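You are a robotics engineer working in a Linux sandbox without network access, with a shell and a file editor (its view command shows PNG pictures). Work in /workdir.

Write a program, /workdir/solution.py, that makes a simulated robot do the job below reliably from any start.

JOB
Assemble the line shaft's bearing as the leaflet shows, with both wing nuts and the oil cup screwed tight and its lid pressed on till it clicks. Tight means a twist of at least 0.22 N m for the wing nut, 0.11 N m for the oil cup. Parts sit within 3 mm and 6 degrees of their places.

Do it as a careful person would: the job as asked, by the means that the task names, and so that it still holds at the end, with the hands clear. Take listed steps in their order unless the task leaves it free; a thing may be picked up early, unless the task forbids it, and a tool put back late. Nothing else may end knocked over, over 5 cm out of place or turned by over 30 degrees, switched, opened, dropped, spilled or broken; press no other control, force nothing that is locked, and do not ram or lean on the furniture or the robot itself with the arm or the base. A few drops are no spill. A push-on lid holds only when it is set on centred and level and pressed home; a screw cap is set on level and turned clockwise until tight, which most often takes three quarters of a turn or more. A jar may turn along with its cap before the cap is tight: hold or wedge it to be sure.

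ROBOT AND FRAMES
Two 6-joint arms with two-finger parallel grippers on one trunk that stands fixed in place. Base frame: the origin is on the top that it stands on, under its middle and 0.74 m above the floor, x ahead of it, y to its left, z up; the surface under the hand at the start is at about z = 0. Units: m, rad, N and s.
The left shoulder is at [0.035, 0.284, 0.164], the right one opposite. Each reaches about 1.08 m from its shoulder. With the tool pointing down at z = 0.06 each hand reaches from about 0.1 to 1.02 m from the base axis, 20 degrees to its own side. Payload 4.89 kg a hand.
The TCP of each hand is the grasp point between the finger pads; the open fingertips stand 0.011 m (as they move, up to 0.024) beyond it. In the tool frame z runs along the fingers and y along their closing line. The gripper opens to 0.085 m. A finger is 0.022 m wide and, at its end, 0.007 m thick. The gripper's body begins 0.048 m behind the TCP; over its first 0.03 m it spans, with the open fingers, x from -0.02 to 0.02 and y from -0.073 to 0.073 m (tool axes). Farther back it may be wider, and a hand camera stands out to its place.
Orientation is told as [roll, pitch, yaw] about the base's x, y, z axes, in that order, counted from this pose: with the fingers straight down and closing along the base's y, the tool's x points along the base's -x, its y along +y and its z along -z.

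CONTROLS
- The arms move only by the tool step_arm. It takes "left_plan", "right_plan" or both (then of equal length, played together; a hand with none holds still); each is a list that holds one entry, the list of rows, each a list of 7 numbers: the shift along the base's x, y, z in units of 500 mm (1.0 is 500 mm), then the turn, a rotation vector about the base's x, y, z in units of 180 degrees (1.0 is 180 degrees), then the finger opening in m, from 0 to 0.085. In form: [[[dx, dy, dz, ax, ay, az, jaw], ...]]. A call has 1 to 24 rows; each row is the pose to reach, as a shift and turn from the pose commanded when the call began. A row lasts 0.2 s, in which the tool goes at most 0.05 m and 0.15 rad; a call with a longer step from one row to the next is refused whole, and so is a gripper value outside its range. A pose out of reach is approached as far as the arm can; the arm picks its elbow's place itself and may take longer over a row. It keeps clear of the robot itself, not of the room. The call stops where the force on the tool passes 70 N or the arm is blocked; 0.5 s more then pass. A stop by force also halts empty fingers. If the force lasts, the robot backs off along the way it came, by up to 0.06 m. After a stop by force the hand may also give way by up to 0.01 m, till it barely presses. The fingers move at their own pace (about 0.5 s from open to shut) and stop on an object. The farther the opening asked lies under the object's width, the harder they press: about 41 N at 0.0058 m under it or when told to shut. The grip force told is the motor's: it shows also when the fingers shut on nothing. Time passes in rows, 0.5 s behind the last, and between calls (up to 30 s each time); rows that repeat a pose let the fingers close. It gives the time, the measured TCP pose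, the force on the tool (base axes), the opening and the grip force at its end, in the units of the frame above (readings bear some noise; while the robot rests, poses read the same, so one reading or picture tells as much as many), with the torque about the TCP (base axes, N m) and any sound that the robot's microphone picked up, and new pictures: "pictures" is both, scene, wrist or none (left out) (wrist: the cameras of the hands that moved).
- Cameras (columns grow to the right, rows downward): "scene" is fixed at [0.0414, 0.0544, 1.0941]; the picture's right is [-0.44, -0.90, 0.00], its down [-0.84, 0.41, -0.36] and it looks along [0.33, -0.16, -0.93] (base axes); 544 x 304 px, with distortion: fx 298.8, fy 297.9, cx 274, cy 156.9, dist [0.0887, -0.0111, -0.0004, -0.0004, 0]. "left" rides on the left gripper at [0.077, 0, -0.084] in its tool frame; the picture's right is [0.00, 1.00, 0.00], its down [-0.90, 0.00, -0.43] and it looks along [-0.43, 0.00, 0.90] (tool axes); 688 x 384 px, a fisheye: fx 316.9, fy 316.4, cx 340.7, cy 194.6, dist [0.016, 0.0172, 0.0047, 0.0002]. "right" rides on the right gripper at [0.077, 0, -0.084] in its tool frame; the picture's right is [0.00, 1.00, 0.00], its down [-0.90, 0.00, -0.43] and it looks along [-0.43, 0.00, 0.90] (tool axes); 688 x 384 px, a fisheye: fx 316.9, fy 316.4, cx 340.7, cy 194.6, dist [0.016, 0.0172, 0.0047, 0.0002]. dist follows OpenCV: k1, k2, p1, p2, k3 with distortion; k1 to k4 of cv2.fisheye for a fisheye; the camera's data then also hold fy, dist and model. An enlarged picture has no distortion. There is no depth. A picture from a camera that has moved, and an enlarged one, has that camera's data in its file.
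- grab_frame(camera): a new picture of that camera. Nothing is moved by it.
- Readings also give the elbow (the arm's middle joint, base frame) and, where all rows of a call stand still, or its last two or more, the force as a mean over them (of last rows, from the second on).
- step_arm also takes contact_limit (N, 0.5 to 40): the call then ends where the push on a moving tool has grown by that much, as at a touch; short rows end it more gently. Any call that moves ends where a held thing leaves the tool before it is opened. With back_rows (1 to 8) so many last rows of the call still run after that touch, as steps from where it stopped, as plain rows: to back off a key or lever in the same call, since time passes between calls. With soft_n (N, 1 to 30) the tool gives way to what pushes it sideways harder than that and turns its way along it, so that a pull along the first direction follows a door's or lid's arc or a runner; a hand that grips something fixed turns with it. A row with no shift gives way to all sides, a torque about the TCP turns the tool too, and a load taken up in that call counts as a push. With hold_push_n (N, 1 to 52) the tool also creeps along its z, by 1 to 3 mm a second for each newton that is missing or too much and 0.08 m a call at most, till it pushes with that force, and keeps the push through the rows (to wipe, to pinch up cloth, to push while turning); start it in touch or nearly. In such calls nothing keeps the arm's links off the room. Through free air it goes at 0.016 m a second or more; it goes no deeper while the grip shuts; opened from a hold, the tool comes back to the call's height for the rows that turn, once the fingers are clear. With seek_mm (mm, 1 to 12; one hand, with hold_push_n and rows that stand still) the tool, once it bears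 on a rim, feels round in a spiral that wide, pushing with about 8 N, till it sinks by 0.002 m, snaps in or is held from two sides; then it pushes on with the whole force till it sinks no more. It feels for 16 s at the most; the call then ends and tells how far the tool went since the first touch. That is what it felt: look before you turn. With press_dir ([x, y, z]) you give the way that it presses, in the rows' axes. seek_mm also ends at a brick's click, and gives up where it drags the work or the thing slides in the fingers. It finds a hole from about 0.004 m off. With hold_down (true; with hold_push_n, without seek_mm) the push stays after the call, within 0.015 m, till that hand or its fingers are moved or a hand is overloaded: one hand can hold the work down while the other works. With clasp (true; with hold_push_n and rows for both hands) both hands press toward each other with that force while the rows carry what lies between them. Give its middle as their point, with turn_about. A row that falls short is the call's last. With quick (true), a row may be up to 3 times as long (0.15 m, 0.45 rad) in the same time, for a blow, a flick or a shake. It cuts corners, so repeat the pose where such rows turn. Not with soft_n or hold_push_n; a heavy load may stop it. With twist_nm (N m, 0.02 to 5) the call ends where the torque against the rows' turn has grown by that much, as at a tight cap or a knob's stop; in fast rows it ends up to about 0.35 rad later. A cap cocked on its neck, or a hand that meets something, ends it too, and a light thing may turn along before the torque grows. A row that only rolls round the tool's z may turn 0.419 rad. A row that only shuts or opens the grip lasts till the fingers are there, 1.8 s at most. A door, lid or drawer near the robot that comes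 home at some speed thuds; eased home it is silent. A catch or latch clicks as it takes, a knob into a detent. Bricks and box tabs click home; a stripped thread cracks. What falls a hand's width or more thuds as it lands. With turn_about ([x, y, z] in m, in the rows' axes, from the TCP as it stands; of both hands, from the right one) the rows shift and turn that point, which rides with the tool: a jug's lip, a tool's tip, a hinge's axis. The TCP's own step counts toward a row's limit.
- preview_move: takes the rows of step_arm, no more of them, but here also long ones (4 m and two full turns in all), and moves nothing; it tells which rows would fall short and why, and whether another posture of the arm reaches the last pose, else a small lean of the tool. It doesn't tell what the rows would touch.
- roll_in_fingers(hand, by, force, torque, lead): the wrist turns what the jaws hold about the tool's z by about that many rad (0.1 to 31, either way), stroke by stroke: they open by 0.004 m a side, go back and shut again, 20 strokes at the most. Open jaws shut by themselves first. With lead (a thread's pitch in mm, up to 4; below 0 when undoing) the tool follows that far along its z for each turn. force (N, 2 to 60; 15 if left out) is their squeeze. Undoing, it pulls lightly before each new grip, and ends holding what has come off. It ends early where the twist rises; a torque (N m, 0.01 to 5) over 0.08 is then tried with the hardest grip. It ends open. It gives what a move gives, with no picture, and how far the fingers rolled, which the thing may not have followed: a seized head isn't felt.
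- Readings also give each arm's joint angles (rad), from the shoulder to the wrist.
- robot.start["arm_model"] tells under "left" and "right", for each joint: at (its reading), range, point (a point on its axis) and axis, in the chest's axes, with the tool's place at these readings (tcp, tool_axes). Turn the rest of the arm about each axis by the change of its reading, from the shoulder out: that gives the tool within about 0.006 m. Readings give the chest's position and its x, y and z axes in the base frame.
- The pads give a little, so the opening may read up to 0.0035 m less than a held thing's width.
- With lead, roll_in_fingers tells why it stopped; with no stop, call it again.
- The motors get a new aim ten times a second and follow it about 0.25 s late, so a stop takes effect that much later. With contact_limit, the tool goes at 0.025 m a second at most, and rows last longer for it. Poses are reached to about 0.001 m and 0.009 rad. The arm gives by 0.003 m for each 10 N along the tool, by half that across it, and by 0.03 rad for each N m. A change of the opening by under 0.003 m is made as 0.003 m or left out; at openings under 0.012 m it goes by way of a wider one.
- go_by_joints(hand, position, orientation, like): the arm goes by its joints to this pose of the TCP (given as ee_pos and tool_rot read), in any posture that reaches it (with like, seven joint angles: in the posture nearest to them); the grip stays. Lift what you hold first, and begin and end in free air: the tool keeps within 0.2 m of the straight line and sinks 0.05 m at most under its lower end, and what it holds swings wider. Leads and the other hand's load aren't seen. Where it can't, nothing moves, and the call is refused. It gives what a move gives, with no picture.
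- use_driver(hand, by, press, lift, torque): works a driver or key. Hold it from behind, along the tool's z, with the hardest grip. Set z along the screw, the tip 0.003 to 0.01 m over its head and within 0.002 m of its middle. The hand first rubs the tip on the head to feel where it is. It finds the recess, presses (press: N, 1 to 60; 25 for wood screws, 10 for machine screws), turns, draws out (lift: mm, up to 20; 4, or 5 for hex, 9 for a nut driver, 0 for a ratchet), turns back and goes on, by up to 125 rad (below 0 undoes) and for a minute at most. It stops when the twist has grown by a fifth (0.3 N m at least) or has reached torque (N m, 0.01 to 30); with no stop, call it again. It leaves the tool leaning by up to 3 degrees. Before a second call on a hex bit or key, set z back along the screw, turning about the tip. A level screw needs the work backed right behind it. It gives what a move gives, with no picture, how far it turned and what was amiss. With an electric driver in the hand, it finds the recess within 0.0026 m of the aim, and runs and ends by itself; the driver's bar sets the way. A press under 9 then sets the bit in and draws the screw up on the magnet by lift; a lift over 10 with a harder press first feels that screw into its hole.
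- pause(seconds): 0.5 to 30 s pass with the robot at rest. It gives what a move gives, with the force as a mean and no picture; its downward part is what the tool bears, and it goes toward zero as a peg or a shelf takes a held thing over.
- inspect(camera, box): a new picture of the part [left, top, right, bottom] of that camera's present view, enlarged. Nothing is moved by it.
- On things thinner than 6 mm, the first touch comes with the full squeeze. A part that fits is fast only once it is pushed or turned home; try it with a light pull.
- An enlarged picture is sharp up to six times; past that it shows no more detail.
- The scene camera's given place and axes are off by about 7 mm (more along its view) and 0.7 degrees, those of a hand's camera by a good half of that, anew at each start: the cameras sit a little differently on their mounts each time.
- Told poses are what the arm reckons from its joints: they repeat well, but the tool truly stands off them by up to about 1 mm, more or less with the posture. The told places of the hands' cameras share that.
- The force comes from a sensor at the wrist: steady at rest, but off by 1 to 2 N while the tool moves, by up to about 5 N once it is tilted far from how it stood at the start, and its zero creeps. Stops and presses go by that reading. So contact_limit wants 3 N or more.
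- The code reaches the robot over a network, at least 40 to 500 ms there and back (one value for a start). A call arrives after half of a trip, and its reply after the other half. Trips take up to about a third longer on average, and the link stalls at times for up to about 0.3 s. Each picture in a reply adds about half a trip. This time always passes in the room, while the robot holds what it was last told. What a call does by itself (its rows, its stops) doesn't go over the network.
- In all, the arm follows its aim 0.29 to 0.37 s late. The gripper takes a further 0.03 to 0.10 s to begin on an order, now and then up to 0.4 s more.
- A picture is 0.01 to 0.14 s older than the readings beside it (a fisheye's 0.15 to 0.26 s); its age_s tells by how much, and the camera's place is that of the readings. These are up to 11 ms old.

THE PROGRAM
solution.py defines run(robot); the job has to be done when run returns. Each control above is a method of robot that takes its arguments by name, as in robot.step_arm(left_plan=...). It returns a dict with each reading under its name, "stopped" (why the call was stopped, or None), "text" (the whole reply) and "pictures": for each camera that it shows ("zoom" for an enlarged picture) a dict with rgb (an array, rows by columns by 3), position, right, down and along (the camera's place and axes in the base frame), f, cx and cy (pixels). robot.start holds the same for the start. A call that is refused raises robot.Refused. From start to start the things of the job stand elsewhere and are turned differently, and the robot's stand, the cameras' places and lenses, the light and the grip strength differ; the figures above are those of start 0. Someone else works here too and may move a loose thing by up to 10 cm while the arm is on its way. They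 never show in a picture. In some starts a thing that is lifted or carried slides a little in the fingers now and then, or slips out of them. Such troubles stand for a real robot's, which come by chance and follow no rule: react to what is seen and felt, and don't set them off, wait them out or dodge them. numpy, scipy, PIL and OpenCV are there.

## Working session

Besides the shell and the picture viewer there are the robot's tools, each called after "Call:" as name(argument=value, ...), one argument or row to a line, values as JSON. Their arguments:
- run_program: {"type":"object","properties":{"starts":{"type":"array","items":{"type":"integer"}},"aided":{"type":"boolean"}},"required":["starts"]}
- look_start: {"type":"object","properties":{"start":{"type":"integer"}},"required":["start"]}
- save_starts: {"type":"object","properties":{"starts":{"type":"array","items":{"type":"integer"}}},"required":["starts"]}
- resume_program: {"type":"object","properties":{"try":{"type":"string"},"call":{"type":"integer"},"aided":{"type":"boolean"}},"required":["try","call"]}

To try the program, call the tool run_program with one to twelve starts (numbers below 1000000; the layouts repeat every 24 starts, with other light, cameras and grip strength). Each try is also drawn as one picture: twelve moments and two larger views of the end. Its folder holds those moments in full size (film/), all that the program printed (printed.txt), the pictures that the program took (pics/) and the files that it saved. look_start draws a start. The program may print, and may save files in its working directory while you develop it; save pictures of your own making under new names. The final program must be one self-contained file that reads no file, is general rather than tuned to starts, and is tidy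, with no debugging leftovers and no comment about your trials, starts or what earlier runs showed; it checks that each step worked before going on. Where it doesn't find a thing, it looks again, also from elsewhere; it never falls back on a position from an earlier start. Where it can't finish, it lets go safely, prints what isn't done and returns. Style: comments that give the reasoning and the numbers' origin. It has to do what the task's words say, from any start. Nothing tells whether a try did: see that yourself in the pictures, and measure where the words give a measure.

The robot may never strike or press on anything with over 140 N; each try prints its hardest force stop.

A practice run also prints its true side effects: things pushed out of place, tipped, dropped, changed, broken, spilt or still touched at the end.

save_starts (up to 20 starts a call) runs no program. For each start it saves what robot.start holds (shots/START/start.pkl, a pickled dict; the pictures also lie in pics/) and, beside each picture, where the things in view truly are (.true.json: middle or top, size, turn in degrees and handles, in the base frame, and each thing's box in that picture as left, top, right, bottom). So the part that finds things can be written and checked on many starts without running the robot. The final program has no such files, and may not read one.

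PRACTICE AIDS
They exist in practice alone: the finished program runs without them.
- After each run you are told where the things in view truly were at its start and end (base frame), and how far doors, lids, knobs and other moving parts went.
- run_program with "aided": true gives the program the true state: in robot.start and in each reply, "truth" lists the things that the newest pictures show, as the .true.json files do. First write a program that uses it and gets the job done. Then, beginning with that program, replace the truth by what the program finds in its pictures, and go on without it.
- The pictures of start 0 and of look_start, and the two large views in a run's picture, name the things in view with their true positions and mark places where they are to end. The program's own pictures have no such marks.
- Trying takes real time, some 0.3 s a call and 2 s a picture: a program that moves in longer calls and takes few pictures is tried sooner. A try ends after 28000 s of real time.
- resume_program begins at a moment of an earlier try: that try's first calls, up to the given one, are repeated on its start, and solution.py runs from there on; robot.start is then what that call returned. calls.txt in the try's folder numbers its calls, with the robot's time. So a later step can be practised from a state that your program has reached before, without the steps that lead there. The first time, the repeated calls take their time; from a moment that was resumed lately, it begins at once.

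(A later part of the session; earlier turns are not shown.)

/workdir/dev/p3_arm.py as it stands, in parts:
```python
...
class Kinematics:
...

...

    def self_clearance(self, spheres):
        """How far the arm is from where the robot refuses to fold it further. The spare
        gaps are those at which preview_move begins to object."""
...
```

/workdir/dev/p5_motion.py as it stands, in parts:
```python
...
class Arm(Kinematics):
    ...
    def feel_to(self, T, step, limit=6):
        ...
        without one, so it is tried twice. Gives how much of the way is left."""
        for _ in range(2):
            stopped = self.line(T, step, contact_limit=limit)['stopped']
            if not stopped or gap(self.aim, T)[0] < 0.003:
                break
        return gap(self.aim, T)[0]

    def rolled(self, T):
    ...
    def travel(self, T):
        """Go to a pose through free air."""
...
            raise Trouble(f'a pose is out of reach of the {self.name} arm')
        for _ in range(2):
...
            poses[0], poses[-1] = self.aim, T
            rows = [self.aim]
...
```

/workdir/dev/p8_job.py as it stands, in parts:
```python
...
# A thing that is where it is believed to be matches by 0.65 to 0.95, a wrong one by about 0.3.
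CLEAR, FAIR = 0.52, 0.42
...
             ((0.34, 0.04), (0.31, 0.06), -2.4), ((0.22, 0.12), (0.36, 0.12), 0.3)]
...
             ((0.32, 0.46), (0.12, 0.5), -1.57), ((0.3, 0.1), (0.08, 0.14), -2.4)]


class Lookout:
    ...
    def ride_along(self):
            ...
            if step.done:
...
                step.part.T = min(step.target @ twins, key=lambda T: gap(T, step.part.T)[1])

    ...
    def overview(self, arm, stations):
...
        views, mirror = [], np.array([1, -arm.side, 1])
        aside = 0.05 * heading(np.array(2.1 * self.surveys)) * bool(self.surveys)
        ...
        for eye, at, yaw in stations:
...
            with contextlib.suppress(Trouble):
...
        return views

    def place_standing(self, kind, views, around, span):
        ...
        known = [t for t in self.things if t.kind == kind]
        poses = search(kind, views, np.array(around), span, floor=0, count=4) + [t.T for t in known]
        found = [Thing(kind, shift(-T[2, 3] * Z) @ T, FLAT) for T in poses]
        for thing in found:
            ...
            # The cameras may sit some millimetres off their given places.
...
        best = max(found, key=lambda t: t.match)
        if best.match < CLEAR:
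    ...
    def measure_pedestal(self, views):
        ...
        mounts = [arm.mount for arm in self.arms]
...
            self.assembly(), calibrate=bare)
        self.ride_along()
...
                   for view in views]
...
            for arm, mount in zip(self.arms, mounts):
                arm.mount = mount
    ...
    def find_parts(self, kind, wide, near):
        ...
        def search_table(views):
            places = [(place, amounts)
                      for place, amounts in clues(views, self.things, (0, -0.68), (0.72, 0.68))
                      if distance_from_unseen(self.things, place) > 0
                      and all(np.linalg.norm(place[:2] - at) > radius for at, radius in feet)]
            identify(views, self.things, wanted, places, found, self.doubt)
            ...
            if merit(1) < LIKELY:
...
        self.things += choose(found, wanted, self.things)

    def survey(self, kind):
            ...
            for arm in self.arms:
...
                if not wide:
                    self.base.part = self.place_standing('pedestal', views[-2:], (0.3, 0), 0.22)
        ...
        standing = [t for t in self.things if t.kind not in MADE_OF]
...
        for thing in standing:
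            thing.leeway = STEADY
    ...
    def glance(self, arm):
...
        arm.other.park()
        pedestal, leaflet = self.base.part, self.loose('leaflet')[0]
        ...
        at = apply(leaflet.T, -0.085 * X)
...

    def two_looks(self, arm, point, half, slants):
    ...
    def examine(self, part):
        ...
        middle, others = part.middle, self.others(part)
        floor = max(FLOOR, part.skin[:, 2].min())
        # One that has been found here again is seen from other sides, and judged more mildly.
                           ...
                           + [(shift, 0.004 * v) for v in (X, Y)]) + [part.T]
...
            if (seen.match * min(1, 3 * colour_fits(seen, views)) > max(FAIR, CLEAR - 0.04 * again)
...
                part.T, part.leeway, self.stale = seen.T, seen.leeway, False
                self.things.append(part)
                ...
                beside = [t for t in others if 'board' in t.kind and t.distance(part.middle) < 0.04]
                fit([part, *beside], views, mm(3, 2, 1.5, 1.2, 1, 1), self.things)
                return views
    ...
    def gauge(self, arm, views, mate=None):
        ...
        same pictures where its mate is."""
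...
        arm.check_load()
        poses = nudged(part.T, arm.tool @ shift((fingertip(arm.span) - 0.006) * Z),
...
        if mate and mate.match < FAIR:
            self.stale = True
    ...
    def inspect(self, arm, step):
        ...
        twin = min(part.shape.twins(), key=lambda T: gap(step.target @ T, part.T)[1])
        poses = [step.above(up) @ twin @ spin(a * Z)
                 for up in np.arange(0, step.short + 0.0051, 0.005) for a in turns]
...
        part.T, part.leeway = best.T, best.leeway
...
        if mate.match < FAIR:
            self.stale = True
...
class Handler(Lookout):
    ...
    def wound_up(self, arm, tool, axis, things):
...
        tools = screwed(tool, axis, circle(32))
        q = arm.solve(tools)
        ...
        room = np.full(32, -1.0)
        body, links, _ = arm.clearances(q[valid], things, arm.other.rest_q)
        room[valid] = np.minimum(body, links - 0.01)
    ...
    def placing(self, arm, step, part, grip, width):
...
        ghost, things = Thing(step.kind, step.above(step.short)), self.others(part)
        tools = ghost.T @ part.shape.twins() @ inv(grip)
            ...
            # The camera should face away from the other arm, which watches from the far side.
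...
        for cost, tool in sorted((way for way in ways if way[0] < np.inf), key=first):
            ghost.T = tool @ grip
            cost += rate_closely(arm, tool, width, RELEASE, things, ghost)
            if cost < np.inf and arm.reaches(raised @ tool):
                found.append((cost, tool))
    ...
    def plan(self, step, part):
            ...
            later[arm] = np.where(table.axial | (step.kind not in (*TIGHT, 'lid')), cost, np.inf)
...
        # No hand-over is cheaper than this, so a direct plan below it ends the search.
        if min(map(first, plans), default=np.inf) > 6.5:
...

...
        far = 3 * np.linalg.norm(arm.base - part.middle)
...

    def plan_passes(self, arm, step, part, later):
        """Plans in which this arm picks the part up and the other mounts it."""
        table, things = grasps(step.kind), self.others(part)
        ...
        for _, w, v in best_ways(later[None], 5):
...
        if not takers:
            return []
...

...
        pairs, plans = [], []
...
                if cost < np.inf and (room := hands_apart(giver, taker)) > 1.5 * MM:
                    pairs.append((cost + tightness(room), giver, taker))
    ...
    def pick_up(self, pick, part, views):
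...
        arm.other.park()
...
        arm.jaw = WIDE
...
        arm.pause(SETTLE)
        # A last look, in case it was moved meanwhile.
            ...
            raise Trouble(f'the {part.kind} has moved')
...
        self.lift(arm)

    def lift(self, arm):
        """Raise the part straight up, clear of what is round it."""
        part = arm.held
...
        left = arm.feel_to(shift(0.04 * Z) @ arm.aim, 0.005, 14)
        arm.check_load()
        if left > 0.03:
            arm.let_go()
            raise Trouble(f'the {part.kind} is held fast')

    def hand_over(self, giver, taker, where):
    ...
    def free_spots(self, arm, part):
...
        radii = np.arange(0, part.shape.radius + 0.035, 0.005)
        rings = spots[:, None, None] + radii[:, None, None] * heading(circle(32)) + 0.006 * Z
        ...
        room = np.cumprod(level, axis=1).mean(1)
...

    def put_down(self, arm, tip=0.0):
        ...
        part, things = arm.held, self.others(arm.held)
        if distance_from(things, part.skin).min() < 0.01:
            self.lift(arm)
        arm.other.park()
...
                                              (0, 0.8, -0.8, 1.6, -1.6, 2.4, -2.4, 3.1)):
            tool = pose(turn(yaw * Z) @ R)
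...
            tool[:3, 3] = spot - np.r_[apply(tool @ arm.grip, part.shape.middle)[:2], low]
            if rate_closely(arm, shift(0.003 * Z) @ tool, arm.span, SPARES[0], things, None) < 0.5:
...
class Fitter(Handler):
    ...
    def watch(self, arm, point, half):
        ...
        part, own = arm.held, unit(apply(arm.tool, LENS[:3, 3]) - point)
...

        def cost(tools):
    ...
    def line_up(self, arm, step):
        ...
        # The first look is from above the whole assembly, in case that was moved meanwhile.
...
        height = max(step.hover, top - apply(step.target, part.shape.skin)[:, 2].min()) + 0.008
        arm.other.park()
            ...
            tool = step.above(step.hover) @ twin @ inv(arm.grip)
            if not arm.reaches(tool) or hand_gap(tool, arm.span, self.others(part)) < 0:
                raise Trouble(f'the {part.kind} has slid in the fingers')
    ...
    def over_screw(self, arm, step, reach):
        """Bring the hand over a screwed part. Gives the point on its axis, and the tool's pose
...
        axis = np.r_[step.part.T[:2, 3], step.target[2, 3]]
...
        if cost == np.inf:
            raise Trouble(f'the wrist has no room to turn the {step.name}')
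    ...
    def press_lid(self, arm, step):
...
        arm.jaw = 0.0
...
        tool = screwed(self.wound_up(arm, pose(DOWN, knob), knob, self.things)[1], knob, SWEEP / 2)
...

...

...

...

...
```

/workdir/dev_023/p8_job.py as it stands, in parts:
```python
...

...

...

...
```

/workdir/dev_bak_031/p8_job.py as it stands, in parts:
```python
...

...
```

```bash
cd /workdir; cat > tmp/t8.py <<'EOF'
exec(open('tmp/edit.py').read())
f='p8_job.py'
sub(f,'''                twins = spin(circle(120)[:, None] * Z) if step.kind in TIGHT else step.part.shape.twins(60)
''','''                twins = (spin(circle(120)[:, None] * Z) if step.kind in TIGHT
                         else step.part.shape.twins(60))
''')
sub(f,'''            with contextlib.suppress(Trouble):
                views.append(self.aim_camera(arm, (np.r_[eye, 0.42] + aside) * mirror,
                                             (np.r_[at, 0] + aside) * mirror, -arm.side * yaw, 1.0))
''','''            eye, at = (np.array([(*eye, 0.42), (*at, 0)]) + aside) * mirror
            with contextlib.suppress(Trouble):
                views.append(self.aim_camera(arm, eye, at, -arm.side * yaw, 1.0))
''')
sub(f,'''        poses = search(kind, views, np.array(around), span, floor=0, count=4) + [t.T for t in known]
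''','''        poses = search(kind, views, np.array(around), span, floor=0, count=4) + [t.T for t in known]
''')
sub(f,'''            fit([thing], views, np.array([20, 16, 12, 10, 8, 6, 4, 3, 3]) * MM, riders, wobble=3 * MM)
''','''            fit([thing], views, mm(20, 16, 12, 10, 8, 6, 4, 3, 3), riders, wobble=3 * MM)
''')
sub(f,'''        fit([pedestal], views, np.array([12, 10, 8, 6, 5, 4, 3, 3, 2, 2, 1.5, 1.5, 1.2, 1.2, 1.2]) * MM,
            self.assembly(), calibrate=bare)
        self.ride_along()
        if (len({v.arm for v in views}) < 2 or min(
                self.confirm('pedestal', pedestal.T, v, 1.5 * MM, self.assembly()[1:]) for v in views) < CLEAR):
''','''        fit([pedestal], views, mm(12, 10, 8, 6, 5, 4, 3, 3, 2, 2, 1.5, 1.5, 1.2, 1.2, 1.2),
            self.assembly(), calibrate=bare)
        self.ride_along()
        matches = [self.confirm('pedestal', pedestal.T, view, 1.5 * MM, self.assembly()[1:])
                   for view in views]
        if len({view.arm for view in views}) < 2 or min(matches) < CLEAR:
''')
sub(f,'''            places = [(place, amounts) for place, amounts in clues(views, self.things, (0, -0.68), (0.72, 0.68))
                      if distance_from_unseen(self.things, place) > 0
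''','''            places = [(place, amounts)
                      for place, amounts in clues(views, self.things, (0, -0.68), (0.72, 0.68))
                      if distance_from_unseen(self.things, place) > 0
''')
sub(f,'''                search_table(wide + self.overview(arm, [
                    ((0.5, 0.42), (0.62, 0.4), 0), ((0.6, 0.34), (0.62, 0.42), 1.0),
                    ((0.32, 0.46), (0.12, 0.5), -1.57), ((0.3, 0.1), (0.08, 0.14), -2.4)]))
''','''                search_table(wide + self.overview(arm, OUTSKIRTS))
''')
sub(f,'''                views = self.overview(arm, [((0.28, 0.40), (0.30, 0.38), 0), ((0.40, 0.30), (0.33, 0.31), -1.57),
                                            ((0.34, 0.04), (0.31, 0.06), -2.4), ((0.22, 0.12), (0.36, 0.12), 0.3)])
''','''                views = self.overview(arm, WORKPLACE)
''')
sub(f,'''CLEAR, FAIR = 0.52, 0.42
''','''CLEAR, FAIR = 0.52, 0.42
# Where the left camera takes wide pictures from: its place, the picture's middle and its yaw.
# They cover the table ahead of the robot, and then the far end and the strip beside the robot.
WORKPLACE = [((0.28, 0.40), (0.30, 0.38), 0), ((0.40, 0.30), (0.33, 0.31), -1.57),
             ((0.34, 0.04), (0.31, 0.06), -2.4), ((0.22, 0.12), (0.36, 0.12), 0.3)]
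OUTSKIRTS = [((0.5, 0.42), (0.62, 0.4), 0), ((0.6, 0.34), (0.62, 0.42), 1.0),
             ((0.32, 0.46), (0.12, 0.5), -1.57), ((0.3, 0.1), (0.08, 0.14), -2.4)]
''')
sub(f,'''        """Wide pictures from above everything on the table. The stations (eye, middle of the
        picture, yaw) are given for the left arm. Each new survey looks from somewhere else."""
''','''        """Wide pictures from above everything on the table; the right arm's stations are the
        left one's mirrored. Each new survey looks from somewhere else."""
''')
sub(f,'''        fit([t for t in standing if t is not self.base.part], wide, np.array([10, 8, 6, 4, 3, 3]) * MM)
''','''        fit([t for t in standing if t is not self.base.part], wide, mm(10, 8, 6, 4, 3, 3))
''')
sub(f,'''        """Make sure that the tall things, which the arms steer round, still stand where they did."""
''','''        """See whether the tall things, which the arms steer round, still stand where they did."""
''')
sub(f,'''        view = self.aim_camera(arm, np.array([at[0] - 0.15, at[1] - 0.03 * arm.side, 0.48]), at, 0.0, 1.0)
        self.stale = (self.confirm('pedestal', pedestal.T, view, 3 * MM, self.assembly()[1:]) < CLEAR
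                      or self.confirm('leaflet corners', leaflet.T, view, 4 * MM, self.assembly()) < CLEAR)
''','''        eye = np.array([at[0] - 0.15, at[1] - 0.03 * arm.side, 0.48])
        view, assembly = self.aim_camera(arm, eye, at, 0.0, 1.0), self.assembly()
        self.stale = min(self.confirm('pedestal', pedestal.T, view, 3 * MM, assembly[1:]),
                         self.confirm('leaflet corners', leaflet.T, view, 4 * MM, assembly)) < CLEAR
''')
sub(f,'max(FLOOR, apply(part.T, part.shape.skin)[:, 2].min())','max(FLOOR, part.skin[:, 2].min())')
sub(f,'''            seen = max(seen, best_fit(part.kind, poses, views, np.array([4, 3, 2, 1.5, 1.2, 0.9]) * MM, others, 0.7),
                       key=lambda t: t.match)
            if (seen.match * min(1, 3 * colour_fits(seen, views)) > max(FAIR, CLEAR - 0.04 * again)
                    and rests(seen, others) and not any(overlap(seen, t) for t in others)):
''','''            rival = best_fit(part.kind, poses, views, mm(4, 3, 2, 1.5, 1.2, 0.9), others, 0.7)
            seen = max(seen, rival, key=lambda t: t.match)
            if (seen.match * min(1, 3 * colour_fits(seen, views)) > max(FAIR, CLEAR - 0.04 * again)
                    and rests(seen, others) and not overlaps(seen, others)):
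''')
sub(f,'np.array([3, 2, 1.5, 1.2, 1, 1]) * MM','mm(3, 2, 1.5, 1.2, 1, 1)')
sub(f,'''        part = arm.held
        arm.check_load()
        poses = nudged(part.T, arm.tool @ shift((fingertip(arm.span) - 0.006) * Z), [
            (spin, 0.15 * Y), (shift, 0.004 * Z), (shift, 0.005 * X), (spin, 0.25 * Z), (spin, 0.35 * Y),
            (shift, 0.008 * Z)])
        part.T = best_fit(part.kind, poses, views, np.array([4, 3, 2.5, 2, 1.5, 1.2]) * MM, self.others(part), 0.7).T
        fit([part] + [mate] * bool(mate), views, np.array([3, 2.5, 2, 1.5, 1.2, 0.9, 0.9]) * MM, self.things)
''','''        part, others = arm.held, self.others(arm.held)
        arm.check_load()
        poses = nudged(part.T, arm.tool @ shift((fingertip(arm.span) - 0.006) * Z),
                       [(spin, 0.15 * Y), (shift, 0.004 * Z), (shift, 0.005 * X),
                        (spin, 0.25 * Z), (spin, 0.35 * Y), (shift, 0.008 * Z)])
        part.T = best_fit(part.kind, poses, views, mm(4, 3, 2.5, 2, 1.5, 1.2), others, 0.7).T
        fit([part] + [mate] * bool(mate), views, mm(3, 2.5, 2, 1.5, 1.2, 0.9, 0.9), self.things)
''')
sub(f,'''        poses = [step.above(up) @ twin @ spin(a * Z) for up in np.arange(0, step.short + 0.0051, 0.005) for a in turns]
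        best = best_fit(step.kind, poses, views, np.array([5, 4, 3, 2, 1.5, 1.2]) * MM, self.others(part))
        part.T, part.leeway = best.T, best.leeway
        fit([part, mate], views, np.array([2.5, 2, 1.5, 1.2, 1, 1]) * MM, self.things)
''','''        poses = [step.above(up) @ twin @ spin(a * Z)
                 for up in np.arange(0, step.short + 0.0051, 0.005) for a in turns]
        best = best_fit(step.kind, poses, views, mm(5, 4, 3, 2, 1.5, 1.2), self.others(part))
        part.T, part.leeway = best.T, best.leeway
        fit([part, mate], views, mm(2.5, 2, 1.5, 1.2, 1, 1), self.things)
''')
sub(f,'''        """The cost of the best roll about a screw's axis to begin strokes from, and the tool there."""
''','''        """The best roll about a screw's axis to begin strokes from: its cost and the tool there."""
''')
sub(f,'arm.clearances(q[valid], things, arm.other.solve(arm.other.rest))','arm.clearances(q[valid], things, arm.other.rest_q)')
sub(f,'''        """The cost of the best tool pose that sets the part, held so, in its place; and that pose."""
''','''        """The best tool pose to set the part, held so, in its place: its cost and the pose."""
''')
sub(f,'''            ways = zip(0.1 * np.abs(arm.solve(tools)[:, 5]) + 0.4 * (1 + arm.side * tools[:, 1, 0]), tools)
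        found = [(np.inf, None)]
''','''            facing = 1 + arm.side * tools[:, 1, 0]
            ways = zip(0.1 * np.abs(arm.solve(tools)[:, 5]) + 0.4 * facing, tools)
        found, raised = [(np.inf, None)], shift((step.hover + 0.05) * Z)
''')
sub(f,'not np.isnan(arm.solve(shift((step.hover + 0.05) * Z) @ tool)).any()','arm.reaches(raised @ tool)')
sub('p3_arm.py','''    def self_clearance(self, spheres):
''','''    def reaches(self, T):
        return not np.isnan(self.solve(T)).any()

    def self_clearance(self, spheres):
''')
sub(f,'if np.isnan(arm.solve(tool)).any() or hand_gap','if not arm.reaches(tool) or hand_gap')
sub('p5_motion.py','''        for _ in range(2):
            goal = self.solve(T)
            if np.isnan(goal).any():
                raise Trouble(f'a pose is out of reach of the {self.name} arm')
            poses = self.joints(self.route(goal))[0]
''','''        if not self.reaches(T):
            raise Trouble(f'a pose is out of reach of the {self.name} arm')
        for _ in range(2):
            poses = self.joints(self.route(self.solve(T)))[0]
''')
sub(f,'''            far = 3 * np.linalg.norm(arm.base - part.middle)
            direct = ((pick.cost + far + self.placing(arm, step, part, inv(pick.grasp), pick.width)[0], pick, None, None)
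                      for pick in picks(arm, part, things, self.tried, later[arm] - np.minimum(table.cost, 9)))
            plans += itertools.islice((plan for plan in direct if plan[0] < np.inf), 5)
''','''            plans += itertools.islice(self.direct_plans(arm, step, part, later[arm]), 5)
''')
sub(f,'''    def plan_passes(self, arm, step, part, later):
''','''    def direct_plans(self, arm, step, part, later):
        """Plans in which this arm both picks the part up and mounts it."""
        far = 3 * np.linalg.norm(arm.base - part.middle)
        later = later - np.minimum(grasps(step.kind).cost, 9)  # the one grasp counts only once
        for pick in picks(arm, part, self.others(part), self.tried, later):
            cost = self.placing(arm, step, part, inv(pick.grasp), pick.width)[0]
            if cost < np.inf:
                yield pick.cost + far + cost, pick, None, None

    def plan_passes(self, arm, step, part, later):
''')
sub(f,'''            cost = later[w, v] + self.placing(arm.other, step, part, inv(table.tools[0, w, v]), table.width[w])[0]
            takers += [Pick(cost, arm.other, T, table.width[w], SPARES[1])
                       for T in table.tools[:, w, v] if cost < np.inf]
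''','''            tools, width = table.tools[:, w, v], table.width[w]
            cost = later[w, v] + self.placing(arm.other, step, part, inv(tools[0]), width)[0]
            takers += [Pick(cost, arm.other, T, width, SPARES[1]) for T in tools if cost < np.inf]
''')
sub(f,'''        spreads = angle(table.tools[:, :, :1, None, :3, 2], np.array([t.grasp[:3, 2] for t in takers]))
        pairs, plans = [], []
        for giver in itertools.islice(picks(arm, part, things, self.tried, crowding(spreads).min(-1)), 16):
            for taker in takers:
                cost = giver.cost + taker.cost + crowding(angle(giver.grasp[:3, 2], taker.grasp[:3, 2]))
''','''        fingers = np.array([taker.grasp[:3, 2] for taker in takers])
        crowded = crowding(angle(table.tools[:, :, :1, None, :3, 2], fingers)).min(-1)
        pairs, plans = [], []
        for giver in itertools.islice(picks(arm, part, things, self.tried, crowded), 16):
            for taker, spread in zip(takers, angle(giver.grasp[:3, 2], fingers)):
                cost = giver.cost + taker.cost + crowding(spread)
''')
sub(f,'''        fit([part], views + [view], [1.5 * MM, 1.2 * MM, MM], self.others(part))
        self.take(pick, part, shift(part.middle - apply(before, part.shape.middle)) @ before @ pick.grasp)
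''','''        fit([part], views + [view], mm(1.5, 1.2, 1), self.others(part))
        self.take(pick, part, shift(part.middle - middle) @ tool)
''')
sub(f,'''        arm, before = pick.arm, part.T
        arm.other.park()
        self.tried.append(part.T @ pick.grasp)
        arm.jaw = WIDE
        arm.travel(back(part.T @ pick.grasp, STAND_OFF))
''','''        arm, tool, middle = pick.arm, part.T @ pick.grasp, part.middle
        arm.other.park()
        self.tried.append(tool)
        arm.jaw = WIDE
        arm.travel(back(tool, STAND_OFF))
''')
sub(f,'''        part = arm.held
        left = arm.feel_to(shift(0.04 * Z) @ arm.aim, 0.005, 14)  # the heaviest, the shaft, weighs 5 N
''','''        part = arm.held
        # The heaviest part, the shaft, weighs 5 N; 14 N means that something holds it.
        left = arm.feel_to(shift(0.04 * Z) @ arm.aim, 0.005, 14)
''')
sub(f,'''        """Places on the table or a board on the arm's side, those with most level room round them first."""
        spots = np.array(list(itertools.product(
            np.arange(0.18, 0.5, 0.02), -arm.side * np.arange(0, 0.45, 0.02), (0, 0.01))))
''','''        """Places on the table or a board on the arm's side, those with most level room first."""
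        spots = lattice(np.arange(0.18, 0.5, 0.02), -arm.side * np.arange(0, 0.45, 0.02), (0, 0.01))
''')
sub(f,'''        return spots[np.argsort(np.linalg.norm(spots - (0.33, -0.27 * arm.side, 0), axis=1) - 2 * room)]
''','''        far = np.linalg.norm(spots - (0.33, -0.27 * arm.side, 0), axis=1)
        return spots[np.argsort(far - 2 * room)]
''')
sub(f,'distance_from(things, apply(part.T, part.shape.skin)).min() < 0.01','distance_from(things, part.skin).min() < 0.01')
sub(f,'''        attitudes = ([DOWN @ turn(tip * Y)] * bool(tip) + [arm.aim[:3, :3]] * bool(angle(arm.aim[:3, 2], -Z) < 1.0)
                     + [DOWN])
        for R, spot, yaw in itertools.product(attitudes, self.free_spots(arm, part)[:30],
                                              (0, 0.8, -0.8, 1.6, -1.6, 2.4, -2.4, 3.1)):
            tool = pose(turn(yaw * Z) @ R)
            low = apply(tool, np.vstack([apply(arm.grip, part.shape.skin), pad_points(arm.span)]))[:, 2].min()
''','''        slants = [DOWN @ turn(tip * Y)] if tip else []
        slants += [arm.aim[:3, :3], DOWN] if angle(arm.aim[:3, 2], -Z) < 1.0 else [DOWN]
        points = np.vstack([apply(arm.grip, part.shape.skin), pad_points(arm.span)])
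        for R, spot, yaw in itertools.product(slants, self.free_spots(arm, part)[:30],
                                              (0, 0.8, -0.8, 1.6, -1.6, 2.4, -2.4, 3.1)):
            tool = pose(turn(yaw * Z) @ R)
            low = apply(tool, points)[:, 2].min()
''')
sub(f,'''        skin = apply(part.T, part.shape.skin[::4])
''','''        skin = part.skin[::4]
''')
sub(f,'''        top = max(apply(t.T, t.shape.skin)[:, 2].max() for t in self.assembly())
''','''        top = max(t.skin[:, 2].max() for t in self.assembly())
''')
sub(f,'''        cost, start = self.wound_up(arm, pose(DOWN, axis + (reach + fingertip(arm.jaw)) * Z), axis,
                                    self.things)
''','''        tool = pose(DOWN, axis + (reach + fingertip(arm.jaw)) * Z)
        cost, start = self.wound_up(arm, tool, axis, self.things)
''')
sub(f,'''        at the start of a stroke once the part is home, with the fingertips 'reach' above its foot."""
''','''        at a stroke's start once the part is home, with the fingertips 'reach' above its foot."""
''')
sub(f,'''        """Press the lid on with the shut fingertips on its knob, harder each time, till it clicks."""
        arm.jaw = 0.0
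        knob = np.r_[step.part.T[:2, 3], step.target[2, 3] + 0.023 + fingertip(0)]
        tool = screwed(self.wound_up(arm, pose(DOWN, knob), knob, self.things)[1], knob, SWEEP / 2)
''','''        """Press on the lid's knob with the shut fingertips, harder each time, till it clicks."""
        arm.jaw = 0.0
        knob = np.r_[step.part.T[:2, 3], step.target[2, 3] + step.part.shape.high[2] + fingertip(0)]
        tool = screwed(self.wound_up(arm, pose(DOWN, knob), knob, self.things)[1], knob, SWEEP / 2)
''')
sub(f,'''        return any(word in sound for arm in self.arms for sound in arm.heard for word in ('click', 'snap'))
''','''        return any(re.search('click|snap', sound) for arm in self.arms for sound in arm.heard)
''')
sub(f,'''        return min(self.arms, key=lambda arm: self.wound_up(arm, pose(DOWN, axis + 0.04 * Z), axis, self.things)[0])
''','''        tool = pose(DOWN, axis + 0.04 * Z)
        return min(self.arms, key=lambda arm: self.wound_up(arm, tool, axis, self.things)[0])
''')
sub(f,'''        finish = {'nut': self.screw_nut, 'cup': self.screw_cup, 'lid': self.press_lid}.get(step.kind)
        if finish:
            finish(arm, step)
''','''        finish = {'nut': self.screw_nut, 'cup': self.screw_cup, 'lid': self.press_lid}
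        if step.kind in finish:
            finish[step.kind](arm, step)
''')
sub(f,'''        """Brasses and shaft lie loose till the yoke is on, so a mishap may have knocked the uppermost."""
''','''        """Brasses and shaft lie loose till the yoke is on; a mishap may have knocked the top one."""
''')
sub(f,'''            except Trouble as trouble:
                print(f'{step.name}: {trouble}')
''','''            except Trouble as trouble:
                print(f'{step.name}: {trouble}')
            except ValueError as error:  # a fit or plan with too little to go on has no solution
                print(f'{step.name}: {error}')
                self.stale = True
''')
EOF
python tmp/t8.py; grep -n '.\{101,\}' dev/p[1-9]_*.py; cat dev/p[1-9]_*.py > tmp/final.py; python -m py_compile tmp/final.py; wc -l tmp/final.py; cat tmp/ex.py tmp/sv.py tmp/a.py; cat mk.sh; cat dev/e1.py dev/e3.py
```

```text
dev/p8_job.py:687:            if self.stroke(arm, axis, np.pi + SLACK - lead, 0.15, 0.15 if height > 0.0025 else 0.06):
dev/p8_job.py:810:        """Brasses and shaft lie loose till the yoke is on; a mishap may have knocked the top one."""
2521 tmp/final.py
exec(open('dev/fake.py').read())
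import re
for run in sys.argv[1:]:
    S=shots(run); n=0; ex=[]
    for l in open(f'runs/{run}/log.txt'):
        if l[0].isdigit(): n=int(l.split()[0])
        m=re.match(r'#\s+examine (\w+) [\d.]+ \[([^\]]*)\]',l)
        if m: ex.append((n,m[1],np.array(m[2].split(),float)))
    out=[]
    for n,kind,at in ex:
        Z2=[z for z in S if z['n']<=n][-2:]; V,arms=mkviews(Z2); arms[Z2[0]['hand']].mount=Z2[0]['mount']
        F=revive(f'runs/{run}/cp_survey1.pkl'); F.things[:]=[Thing(k,T) for k,T in Z2[0]['things']]
        prev=[z for z in S if z['n']<Z2[0]['n']][-1]
        c=[Thing(k,T) for k,T in prev['things'] if k==kind]; c=[t for t in c if np.linalg.norm(t.middle-at)<0.04]
        part=c[0] if c else Thing(kind,shift(at-shapes()[kind].middle))
        F.things.append(part); F.two_looks=lambda *a: V
        seen=[]; bf=best_fit
        try: F.examine(part); ok=True
        except Trouble: ok=False
        tr=[t for z in Z2 for t in z['truth'] or [] if KIND.get(t['name'])==kind]
        err=min([np.linalg.norm(np.array(t['centre'])-part.middle) for t in tr],default=9)
        if ok: out.append(f'{kind}{part.match:.2f}/c{colour_fits(part,V):.2f}'+('' if err<0.005 else f'/PHANTOM@{n}'))
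        else: out.append(f'{kind}-rej'+(f'/REAL@{n}' if err<0.012 else ''))
    print(run,' '.join(out),flush=True)
exec(open('dev/fake.py').read())
import re
def surveys(run):
    """(checkpoint name, call number) of each survey"""
    return [(m[1],int(m[2])) for m in re.finditer(r'checkpoint (survey\d+) at call (\d+)',open(f'runs/{run}/log.txt').read())]
def test(run,name,n,since):
    S=shots(run,since,n); F=revive(f'runs/{run}/cp_{name}.pkl'); 
    zoom=lambda z: z['f']>450
    # the 14 pictures of the survey: 4 wide, 3 near, 4 wide, 3 near
    hands=''.join(z['hand'][0] for z in S); k=hands.rfind('l'*7+'r'*7)
    if k<0: print(run,name,'no regular survey',hands); return
    V,arms=mkviews(S[k:]); 
    for h,a in zip(('left','right'),F.arms): arms[h].mount=a.mount
    wide,near,far=V[:4]+V[7:11],V[4:7]+V[11:14],V[14:]; t0=time.process_time()
    F.things[:]=[t for t in F.things if t.kind not in MADE_OF]+F.assembly()[1:]
    used=[]
    F.overview=lambda arm,st: (used.append('far'),[v for v in far if v.arm.name==arm.name])[1]
    kind=next(s for s in F.steps if not s.done).kind
    F.sought=[F.base.part.middle] if name!='survey1' else []
    F.find_parts(kind,wide,near)
    tr=[t for z in S[k:] for t in z['truth'] or []]
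    def err(t): return min([np.linalg.norm(np.array(x['centre'])-t.middle) for x in tr if KIND.get(x['name'])==t.kind],default=9)
    new=[t for t in F.things if hasattr(t,'merit')]
    print(run,name,kind,f'{time.process_time()-t0:.0f}s',used,'lack',lacking([s.kind for s in F.steps],F.things),' '.join(f'{t.kind}:{t.merit:.2f}'+(f'/WRONG{np.round(t.middle,2)}' if err(t)>0.008 else '') for t in new),flush=True)
if __name__=='__main__':
  for arg in sys.argv[1:]:
    run,_,which=arg.partition(':'); L=surveys(run); since=0
    for i,(name,n) in enumerate(L):
        if not which or str(i+1) in which.split(','): test(run,name,n,since)
        since=n+1
exec(open('dev/fake.py').read())
kinds=sys.argv[3].split(',') if len(sys.argv)>3 else None
for f in RUNS[int(sys.argv[1]):int(sys.argv[2])]:
    F=world(f); print(f)
    for step in F.steps:
        parts=F.loose(step.kind)
        if not parts: step.part=Thing(step.kind,step.target); F.things.append(step.part); continue
        part=min(parts,key=lambda t: angle(t.T[:3,2],step.target[:3,2])*(not t.shape.flips)); t0=time.time()
        if not kinds or step.kind in kinds:
            plan=F.plan(step,part)
            if plan:
                p,t,w=plan; T=part.T@p.grasp
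                s=f'{p.arm.name} w{p.width*1000:.0f} sp{p.spare*1000:.0f} cost{p.cost:.1f} tilt{np.degrees(angle(T[:3,2],-Z)):.0f}'
                if t: s+=f' -> w{t.width*1000:.0f} at {np.round(w[:3,3],2)} spread{np.degrees(angle(p.grasp[:3,2],t.grasp[:3,2])):.0f}'
                q=t or p; c,T=F.placing(q.arm,step,part,inv(q.grasp),q.width); s+=f' place {c:.1f}'
            else: s='ROUGH '+' '.join(f'{p.cost:.1f}/w{p.width*1000:.0f}' for p in rough_picks(F.nearest_arm(part),part,F.others(part),[]))
            print(f'  {step.name:17s} {np.round(part.middle,3)} t{np.degrees(angle(part.T[:3,2],Z)):.0f} {s} ({time.time()-t0:.1f}s)')
        part.T=step.target; step.part=part
#!/bin/bash
# mk.sh experiment.py [checkpoint.pkl]
cd /workdir
cat dev/p[1-8]_*.py dev/h.py $1 > solution.py
if [ -n "$2" ]; then python - <<PY >> solution.py
import base64,zlib,pickle,sys
b=open('$2','rb').read(); print('STATE=%r'%base64.b64encode(zlib.compress(b)).decode()); print('resume at call',pickle.loads(b)['n'],file=sys.stderr)
PY
else echo "STATE=None" >> solution.py; fi
python -m py_compile solution.py
import builtins
QUIET=True
def trace(F,robot):
    say=builtins.print
    def both(*a,**k):
        if k.get('loud',True) and not (QUIET and 'file' not in k and ': ' in str(a[0])): say(*a,**{x:y for x,y in k.items() if x!='loud'})
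        if 'file' not in k: say('#',*a,file=robot.log,flush=True)
    globals()['print']=both
    def note(*a): both('  ',*a,loud=False)
    F.note=note
    def wrap(name,after):
        f=getattr(F,name)
        def g(*a,**k):
            t0=time.process_time()
            try: r=f(*a,**k)
            except Trouble:
                with contextlib.suppress(Exception): after('TROUBLE',*a,**k)
                raise
            after(r,*a,**k); return r
        setattr(F,name,g)
    R=lambda x,n=2: round(float(x),n)
    mis=lambda s,p: [R(v*1000,1) for v in s.misfit(p)]
    wrap('examine',lambda r,p: note('examine',p.kind,R(p.match),np.round(p.middle,4),R(np.degrees(angle(p.T[:3,2],Z)),0),true_error(robot,p)))
    wrap('confirm',lambda r,kind,*a: r<0.6 and note('confirm',kind,R(r)))
    wrap('plan',lambda r,*a: note('plan',r and (r[0].arm.name,R(r[0].cost),R(r[0].width,3),r[0].spare,r[1] and (R(r[1].width,3),np.round(r[2][:3,3],2)))))
    wrap('gauge',lambda r,arm,views,mate=None: note('gauge',R(arm.held.match),mate and R(mate.match),mate and mis(next(s for s in F.steps if not s.done),arm.held)))
    wrap('lower',lambda r,arm,step: note('lower',R(r*1000,1),mis(step,arm.held),arm.force))
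    wrap('inspect',lambda r,arm,step: note('inspect',R(step.part.match),R(step.on.part.match),mis(step,step.part),true_error(robot,step.part)))
    wrap('tighten',lambda r,*a: note('tighten',R(r)))
    wrap('start_thread',lambda r,arm,step: checkpoint(F,robot,f'started{F.steps.index(step)}'))
    def surveyed(r,kind):
        for t in F.things:
            if t not in F.assembly() and t.kind in MADE_OF and (F.surveys==1 or t.kind==next(s for s in F.steps if not s.done).kind): note('found',t.kind,np.round(t.middle,3),R(t.merit),true_error(robot,t))
        checkpoint(F,robot,f'survey{F.surveys}')
    wrap('survey',surveyed)
    mount=F.mount; last=[None]
    def traced(step):
        if step is not last[0]: note('====',step.name); last[0]=step
        mount(step); checkpoint(F,robot,str(F.steps.index(step)))
    F.mount=traced
def whole(F,robot):
    if not STATE: F.rise()
    F.assemble()
    F.stand_clear()
    print('UNDONE',[s.name for s in F.steps if not s.done])
def experiment(F,robot):
    trace(F,robot); whole(F,robot)
exec_note=None
def inject(F,robot,p_near=0.3,p_far=0.12,most=2):
    rng=np.random.default_rng(int(abs(robot.start['left_ee_pos'][0])*1e5)+SEED)
    S=dict(mode=None,count=0,step=None)
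    mount=F.mount
    def mounting(step):
        if step is not S['step']: S.update(step=step,count=0)
        u=rng.random(); S['mode']=None if S['count']>=most else 'near' if u<p_near else 'far' if u<p_near+p_far else None
        S['radius']=rng.uniform(0.0,0.11); S['rows']=rng.integers(3,30); S['low']=rng.random()<0.3
        return mount(step)
    F.mount=mounting
    def patch(arm):
        orig=arm.follow
        def follow(poses,**o):
            if arm.held and S['mode'] and not o and len(poses) and arm.other.held is None and gap(poses[-1],arm.aim)[0]>0.002:
                k=None
                if S['mode']=='far':
                    S['rows']-=len(poses)
                    if S['rows']<=0: k=len(poses)+S['rows']
                else:
                    d=np.linalg.norm((apply(np.array(poses)@arm.grip,arm.held.shape.middle)-S['step'].target[:3,3])[:,:2],axis=1)
                    if S['low']:
                        if d[0]<0.012 and d[-1]<0.012 and S['step'].part is None: k=len(poses)
                    elif (d<S['radius']+0.004).any(): k=int(np.argmax(d<S['radius']+0.004))+1
                if k:
                    S['mode']=None; S['count']+=1
                    orig(poses[:k]); j=arm.jaw; F.note('INJECT drop',arm.held.kind,np.round(arm.held.middle,3),'in pedestal frame',np.round(apply(inv(F.base.part.T),arm.held.middle),3))
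                    arm.jaw=min(WIDE,arm.span+0.025); orig([arm.aim]*3); arm.jaw=j; r=orig([arm.aim]*2); r['stopped']='left the tool'; return r
            return orig(poses,**o)
        arm.follow=follow
    for arm in F.arms: patch(arm)
SEED=0
```

```bash
cd /workdir; cat > tmp/t9.py <<'EOF'
exec(open('tmp/edit.py').read())
f='p8_job.py'
sub(f,'''            if self.stroke(arm, axis, np.pi + SLACK - lead, 0.15, 0.15 if height > 0.0025 else 0.06):
''','''            pace = 0.15 if height > 0.0025 else 0.06
            if self.stroke(arm, axis, np.pi + SLACK - lead, 0.15, pace):
''')
sub(f,'''"""Brasses and shaft lie loose till the yoke is on; a mishap may have knocked the top one."""''','''"""Till the yoke is on, brasses and shaft lie loose, and a mishap may knock the top one."""''')
EOF
python tmp/t9.py; grep -n '.\{101,\}' dev/p[1-9]_*.py; sed -i "s/if hasattr(t,'merit')/if t.merit/" tmp/sv.py
(time python tmp/a.py 0 2) > tmp/a_new.txt 2>&1 &
(time python tmp/ex.py 026_start121 026_start140) 2>&1; wait; cat tmp/a_new.txt
```

```text
026_start121 brass0.81/c0.93 shaft0.67/c0.96 shaft-rej shaft0.67/c0.94 shaft0.69/c0.94
026_start140 brass0.84/c0.99 shaft0.66/c0.88 shaft-rej shaft0.67/c0.99 shaft0.65/c0.95 shaft0.71/c1.00 brass0.79/c0.90 brass0.72/c0.82/PHANTOM@296 spacer0.84/c0.81 spacer0.81/c0.99 spacer0.84/c0.81 yoke0.75/c0.99 yoke-rej yoke0.80/c0.99 yoke0.81/c1.00 nut0.75/c0.99 nut0.76/c0.98 nut0.78/c0.97 cup0.79/c1.00 lid0.86/c1.00

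real	0m29.834s
user	0m28.897s
sys	0m0.600s
runs/009_start108/shots.pkl
  lower half brass  [0.459 0.414 0.017] t45 left w52 sp3 cost1.3 tilt30 place 0.3 (0.9s)
  shaft             [0.386 0.269 0.031] t90 left w25 sp6 cost1.2 tilt1 place 0.7 (4.3s)
  upper half brass  [0.379 0.333 0.022] t180 left w38 sp3 cost2.4 tilt0 place 0.6 (0.3s)
  first spacer      [0.217 0.26  0.007] t0 left w26 sp6 cost1.6 tilt15 place 0.2 (2.6s)
  second spacer     [0.222 0.407 0.007] t1 left w26 sp6 cost2.1 tilt30 place 0.2 (2.7s)
  yoke              [ 0.225 -0.124  0.028] t6 right w27 sp6 cost0.4 tilt6 place 0.4 (1.8s)
  first wing nut    [ 0.328 -0.142  0.018] t112 right w44 sp3 cost1.5 tilt7 -> w18 at [0.27 0.19 0.13] spread105 place 0.4 (1.3s)
  second wing nut   [ 0.264 -0.243  0.017] t112 right w44 sp3 cost1.6 tilt8 -> w18 at [0.27 0.19 0.13] spread120 place 0.4 (0.7s)
  oil cup           [ 0.468 -0.239  0.015] t58 right w30 sp6 cost0.8 tilt32 -> w30 at [ 0.44 -0.01  0.12] spread90 place 0.3 (3.3s)
  lid               [ 0.216 -0.213  0.014] t10 ROUGH 0.3/w14 0.5/w14 0.6/w14 0.8/w14 0.9/w14 (4.5s)
runs/009_start109/shots.pkl
  lower half brass  [0.201 0.458 0.018] t12 left w52 sp3 cost3.8 tilt33 place 0.2 (0.2s)
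  shaft             [0.335 0.196 0.018] t90 left w25 sp6 cost1.2 tilt5 place 1.0 (3.7s)
  upper half brass  [0.315 0.336 0.022] t180 left w38 sp3 cost2.6 tilt0 place 0.9 (0.3s)
  first spacer      [0.172 0.251 0.013] t32 left w26 sp3 cost2.4 tilt23 place 0.2 (2.3s)
  second spacer     [0.398 0.424 0.007] t0 left w26 sp6 cost0.9 tilt0 place 0.1 (2.3s)
  yoke              [ 0.235 -0.259  0.029] t0 right w27 sp6 cost1.2 tilt0 place 0.4 (1.0s)
  first wing nut    [ 0.36  -0.092  0.01 ] t94 ROUGH 0.7/w38 0.7/w38 0.7/w38 0.9/w12 0.9/w12 (2.7s)
  second wing nut   [ 0.3   -0.338  0.012] t135 right w44 sp3 cost1.7 tilt15 -> w18 at [0.35 0.19 0.19] spread150 place 0.4 (0.8s)
  oil cup           [ 0.46  -0.283  0.015] t90 right w30 sp6 cost0.3 tilt15 -> w30 at [ 0.45 -0.21  0.13] spread105 place 0.3 (2.3s)
  lid               [ 0.287 -0.152  0.022] t0 right w14 sp6 cost0.6 tilt0 place 0.3 (2.0s)

real	0m42.068s
user	0m39.833s
sys	0m1.646s
```

```bash
cd /workdir; cat dev/fake.py; cat dev/h.py
```

```text
exec(open('dev/sets.py').read()); load(7,8)
def world(f):
    d=pickle.load(open(f.replace('shots','cal'),'rb')); start=pickle.load(open('shots/0/start.pkl','rb'))
    F=Fitter(NS(start=start)); F.base.part=Thing('pedestal',d['ped'],FLAT); F.things+=[F.base.part]+[Thing(k,T) for k,T in d['big'].items()]+[Thing(p[0],p[2]) for p in d['parts']]
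    lb=d['big']['left board']; F.things.append(Thing('brass',lb@pose(DOWN@turn(np.pi/2*Z),(0.035,0.002,0.01))))
    return F
def revive(f):
    st=pickle.load(open(f,'rb')); start=pickle.load(open('shots/0/start.pkl','rb')); start.update(st['start'])
    F=Fitter(NS(start=start)); F.things+=[Thing(*t) for t in st['things']]
    for s,i in zip([F.base]+F.steps,st['parts']): s.part=None if i is None else F.things[i]
    for s,d in zip(F.steps,st.get('done',[])): s.done=d
    for a,d in zip(F.arms,st['arms']):
        a.__dict__.update(d); a.held=None if d['held'] is None else F.things[d['held']]
    return F
def put(a,T): a.tool=a.aim=T; a.q=a.solve(T)
def shots(run,a=0,b=1e9):
    if os.path.exists(f'runs/{run}/shots.pkl'): S=pickle.load(open(f'runs/{run}/shots.pkl','rb'))
    else:
        S=[]; f=open(f'runs/{run}/shots.bin','rb')
        while f.peek(1): S.append(pickle.load(f))
    return [z for z in S if a<=z['n']<=b]


# ======== development harness
import pickle, time, traceback, base64, zlib
KIND={'half brass':'brass','collared shaft':'shaft','boxwood spacer':'spacer','iron yoke':'yoke','wing nut':'nut','oil cup':'cup','oil cup lid':'lid','bearing pedestal':'pedestal'}
np.set_printoptions(precision=4,suppress=True,linewidth=200)
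class Spy:
    def __init__(s,r,state):
        s.r=r; s.Refused=r.Refused; s.shots=[]; s.F=None; s.truth=[]; s.n=0; s.t=0; s.verbose=False; s.log=open('log.txt','w'); s.shotfile=open('shots.bin','wb')
        s.start=dict(r.start)
        if state: s.start={**r.start,**state['start']}; s.n=state['n']
        s.truth=r.start.get('truth') or []
    def __getattr__(s,name):
        f=getattr(s.r,name)
        def call(**kw):
            o=f(**kw); s.n+=1; s.t=o.get('t',s.t)
            if o.get('truth'): s.truth=o['truth']
            if name=='inspect':
                a=s.F.arms[kw['camera']=='right']; z=dict(o['pictures']['zoom'])
                z.update(hand=a.name,tool=a.tool,width=a.width,otool=a.other.tool,owidth=a.other.width,n=s.n,truth=o.get('truth'),mount=a.mount,things=[(t.kind,t.T) for t in s.F.things])
                z['rgb']=cv2.imencode('.png',z['rgb'])[1]; s.shotfile.write(pickle.dumps(z)); s.shotfile.flush(); s.shots.append(0); line=f'{s.n} inspect {a.name}'
            else:
                h=kw.get('hand') or ('left' if 'left_plan' in kw else 'right' if 'right_plan' in kw else None)
                line=f'{s.n} t{s.t:.1f} {name} '+' '.join(f'{k}={v if not k.endswith("plan") else len(v[0])}' for k,v in kw.items())
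                for h in [h] if h else ['left','right']:
                    line+=f" | {np.round(o[h+'_ee_pos'],4)} F{np.round(o[h+'_contact_force'],1)} M{np.round(o[h+'_torque'],3)} w{o[h+'_gripper_width']} g{o[h+'_grip_force']}"
                words=[l for l in o['text'].split('\n') if not l.startswith(('t:','left_','right_','chest','head pan','left joints','right joints')) and l.strip()]
                if o['stopped'] or words: line+=f" {words or o['stopped']}"
            print(line,file=s.log,flush=True)
            if s.verbose: print('     ',line)
            return o
        return call
def true_error(robot,thing):
    c=[t for t in robot.truth if KIND.get(t['name'])==thing.kind]
    if not c: return 'no truth'
    t=min(c,key=lambda t:np.linalg.norm(t['centre']-thing.middle))
    return f"true-est {np.round((t['centre']-thing.middle)*1000,1)} tilt {t['tilt']} yaw {t['yaw']}"
def checkpoint(F,robot,name):
    idx=lambda t: None if t is None else F.things.index(t)
    keep={k:robot.start[k] for k in('arm_model','chest position')}
    keep['pictures']={h:{**robot.start['pictures'][h],'rgb':np.zeros((384,688,3),np.uint8)} for h in('left','right')}
    st=dict(n=robot.n,start=keep,things=[(t.kind,t.T,t.leeway) for t in F.things],parts=[idx(s.part) for s in [F.base]+F.steps],done=[s.done for s in F.steps],stale=F.stale,surveys=F.surveys,
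        arms=[dict(mount=a.mount,jaw=a.jaw,aim=a.aim,grip=a.grip,span=getattr(a,'span',0),held=idx(a.held),tool=a.tool,q=a.q,width=a.width) for a in F.arms])
    pickle.dump(st,open(f'cp_{name}.pkl','wb')); print(f'# checkpoint {name} at call {robot.n}, t {robot.t:.0f}, real {time.time()-T0:.0f}',file=robot.log)
def restore(F,st):
    F.things+=[Thing(k,T,l) for k,T,l in st['things']]
    F.stale,F.surveys=st['stale'],st['surveys']
    for s,d in zip(F.steps,st['done']): s.done=d
    for s,i in zip([F.base]+F.steps,st['parts']): s.part=None if i is None else F.things[i]
    for a,d in zip(F.arms,st['arms']):
        a.__dict__.update(d); a.held=None if d['held'] is None else F.things[d['held']]
def run(robot):
    global T0; T0=time.time()
    st=pickle.loads(zlib.decompress(base64.b64decode(STATE))) if STATE else None
    if st and 'left_ee_pos' not in robot.start: robot.start=robot.pause(seconds=0.5); st['n']+=1
    robot=Spy(robot,st); F=robot.F=Fitter(robot); F.robot=robot
    if st: restore(F,st)
    try: experiment(F,robot)
    except Exception: traceback.print_exc(file=__import__('sys').stdout)
    finally:
```

```bash
cd /workdir; grep -n "def load" -A8 dev/sets.py; ls dev_bak_031; rm -rf tmp/old; mkdir -p tmp/old; cp -r dev tmp/old/dev; cp dev_bak_031/p[1-9]_*.py tmp/old/dev/; for d in runs shots tmp start0; do ln -s /workdir/$d tmp/old/$d; done
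(cd tmp/old; python /workdir/tmp/a.py 0 2 > /workdir/tmp/a_old.txt 2>&1; python /workdir/tmp/ex.py 026_start121 026_start140 ) & (time python tmp/sv.py 026_start133:1,7); wait; diff <(sed 's/([0-9.]*s)//' tmp/a_old.txt) <(sed 's/([0-9.]*s)//' tmp/a_new.txt)
```

```text
ba.py
collect.py
dims.py
dims2.py
e1.py
e2.py
e3.py
fake.py
h.py
off.py
p1_geometry.py
p2_models.py
p3_arm.py
p4_view.py
p5_motion.py
p6_find.py
p7_grasp.py
p8_job.py
p9_run.py
sets.py
x0.py
026_start133 survey1 brass 30s [] lack [] yoke:0.74 brass:0.65 shaft:0.56 lid:0.75 spacer:0.77 spacer:0.75 nut:0.58 cup:0.57 brass:0.51 nut:0.56
026_start133 survey7 yoke 19s [] lack [] yoke:0.71 lid:0.76 nut:0.58 cup:0.57 nut:0.49
026_start121 brass0.81/c0.93 shaft0.67/c0.96 shaft-rej shaft0.67/c0.94 shaft0.69/c0.94
026_start140 brass0.84/c0.99 shaft0.66/c0.88 shaft-rej shaft0.67/c0.99 shaft0.65/c0.95 shaft0.71/c1.00 brass0.79/c0.90 brass0.72/c0.82/PHANTOM@296 spacer0.84/c0.81 spacer0.81/c0.99 spacer0.84/c0.81 yoke0.75/c0.99 yoke-rej yoke0.80/c0.99 yoke0.81/c1.00 nut0.75/c0.99 nut0.76/c0.98 nut0.78/c0.97 cup0.79/c1.00 lid0.86/c1.00
22a23,26
> 
> real	0m42.068s
> user	0m39.833s
> sys	0m1.646s
real	0m52.981s
user	0m51.364s
sys	0m0.877s
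```

```bash
cd /workdir; grep -n "load" dev/sets.py dev/off.py | head; rm -rf dev_bak_032; cp -r dev dev_bak_032
cat dev/e1.py dev/e3.py > tmp/e.py; printf 'def experiment(F,robot):\n    trace(F,robot); inject(F,robot); whole(F,robot)\n' >> tmp/e.py; ./mk.sh tmp/e.py; grep -n "def whole" solution.py
```

```text
dev/sets.py:1:exec(open('dev/off.py').read()); load(1,2,3,4,5,6)
dev/sets.py:5:    S=pickle.load(open(f,'rb')); V,arms=mkviews(S)
dev/sets.py:9:        d=pickle.load(open(c,'rb'))
dev/off.py:1:# offline helpers: load the program's parts and recorded pictures
dev/off.py:4:def load(*parts):
105:def whole(values):
2615:def whole(F,robot):
```

```bash
cd /workdir; sed -n 1,12p dev/off.py; sed -i 's/\bwhole(F,robot)/entire(F,robot)/' dev/e1.py; cat dev/e1.py dev/e3.py > tmp/e.py; printf 'SEED=5\ndef experiment(F,robot):\n    trace(F,robot); inject(F,robot); entire(F,robot)\n' >> tmp/e.py; ./mk.sh tmp/e.py; python - <<'EOF'
import ast,collections
t=ast.parse(open('/workdir/solution.py').read())
n=collections.Counter()
for x in t.body:
    if isinstance(x,(ast.FunctionDef,ast.ClassDef)): n[x.name]+=1
    elif isinstance(x,ast.Assign):
        for g in x.targets:
            for y in ast.walk(g):
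                if isinstance(y,ast.Name): n[y.id]+=1
print([k for k,v in n.items() if v>1])
EOF
```

```text
# offline helpers: load the program's parts and recorded pictures
import pickle, glob, time, sys, os, json
from types import SimpleNamespace as NS
def load(*parts):
    for p in parts: exec(compile(open(glob.glob(f'/workdir/dev/p{p}_*.py')[0]).read(),f'p{p}','exec'),globals())
def mkviews(S):
    for z in S:
        if z['rgb'].ndim<3: z['rgb']=cv2.imdecode(z['rgb'],1)
    arms={h:NS(name=h,mount=np.eye(4),tool=shift([0,0,5.]),width=0.085) for h in('left','right')}
    far=NS(tool=shift([0,0,5.]),width=0.085); V=[]
    for z in S:
        a=arms[z['hand']]; a.tool=z['tool']; a.width=z.get('width',0.085); a.other=NS(tool=z.get('otool',far.tool),width=z.get('owidth',0.085))
['experiment', 'SEED']
```

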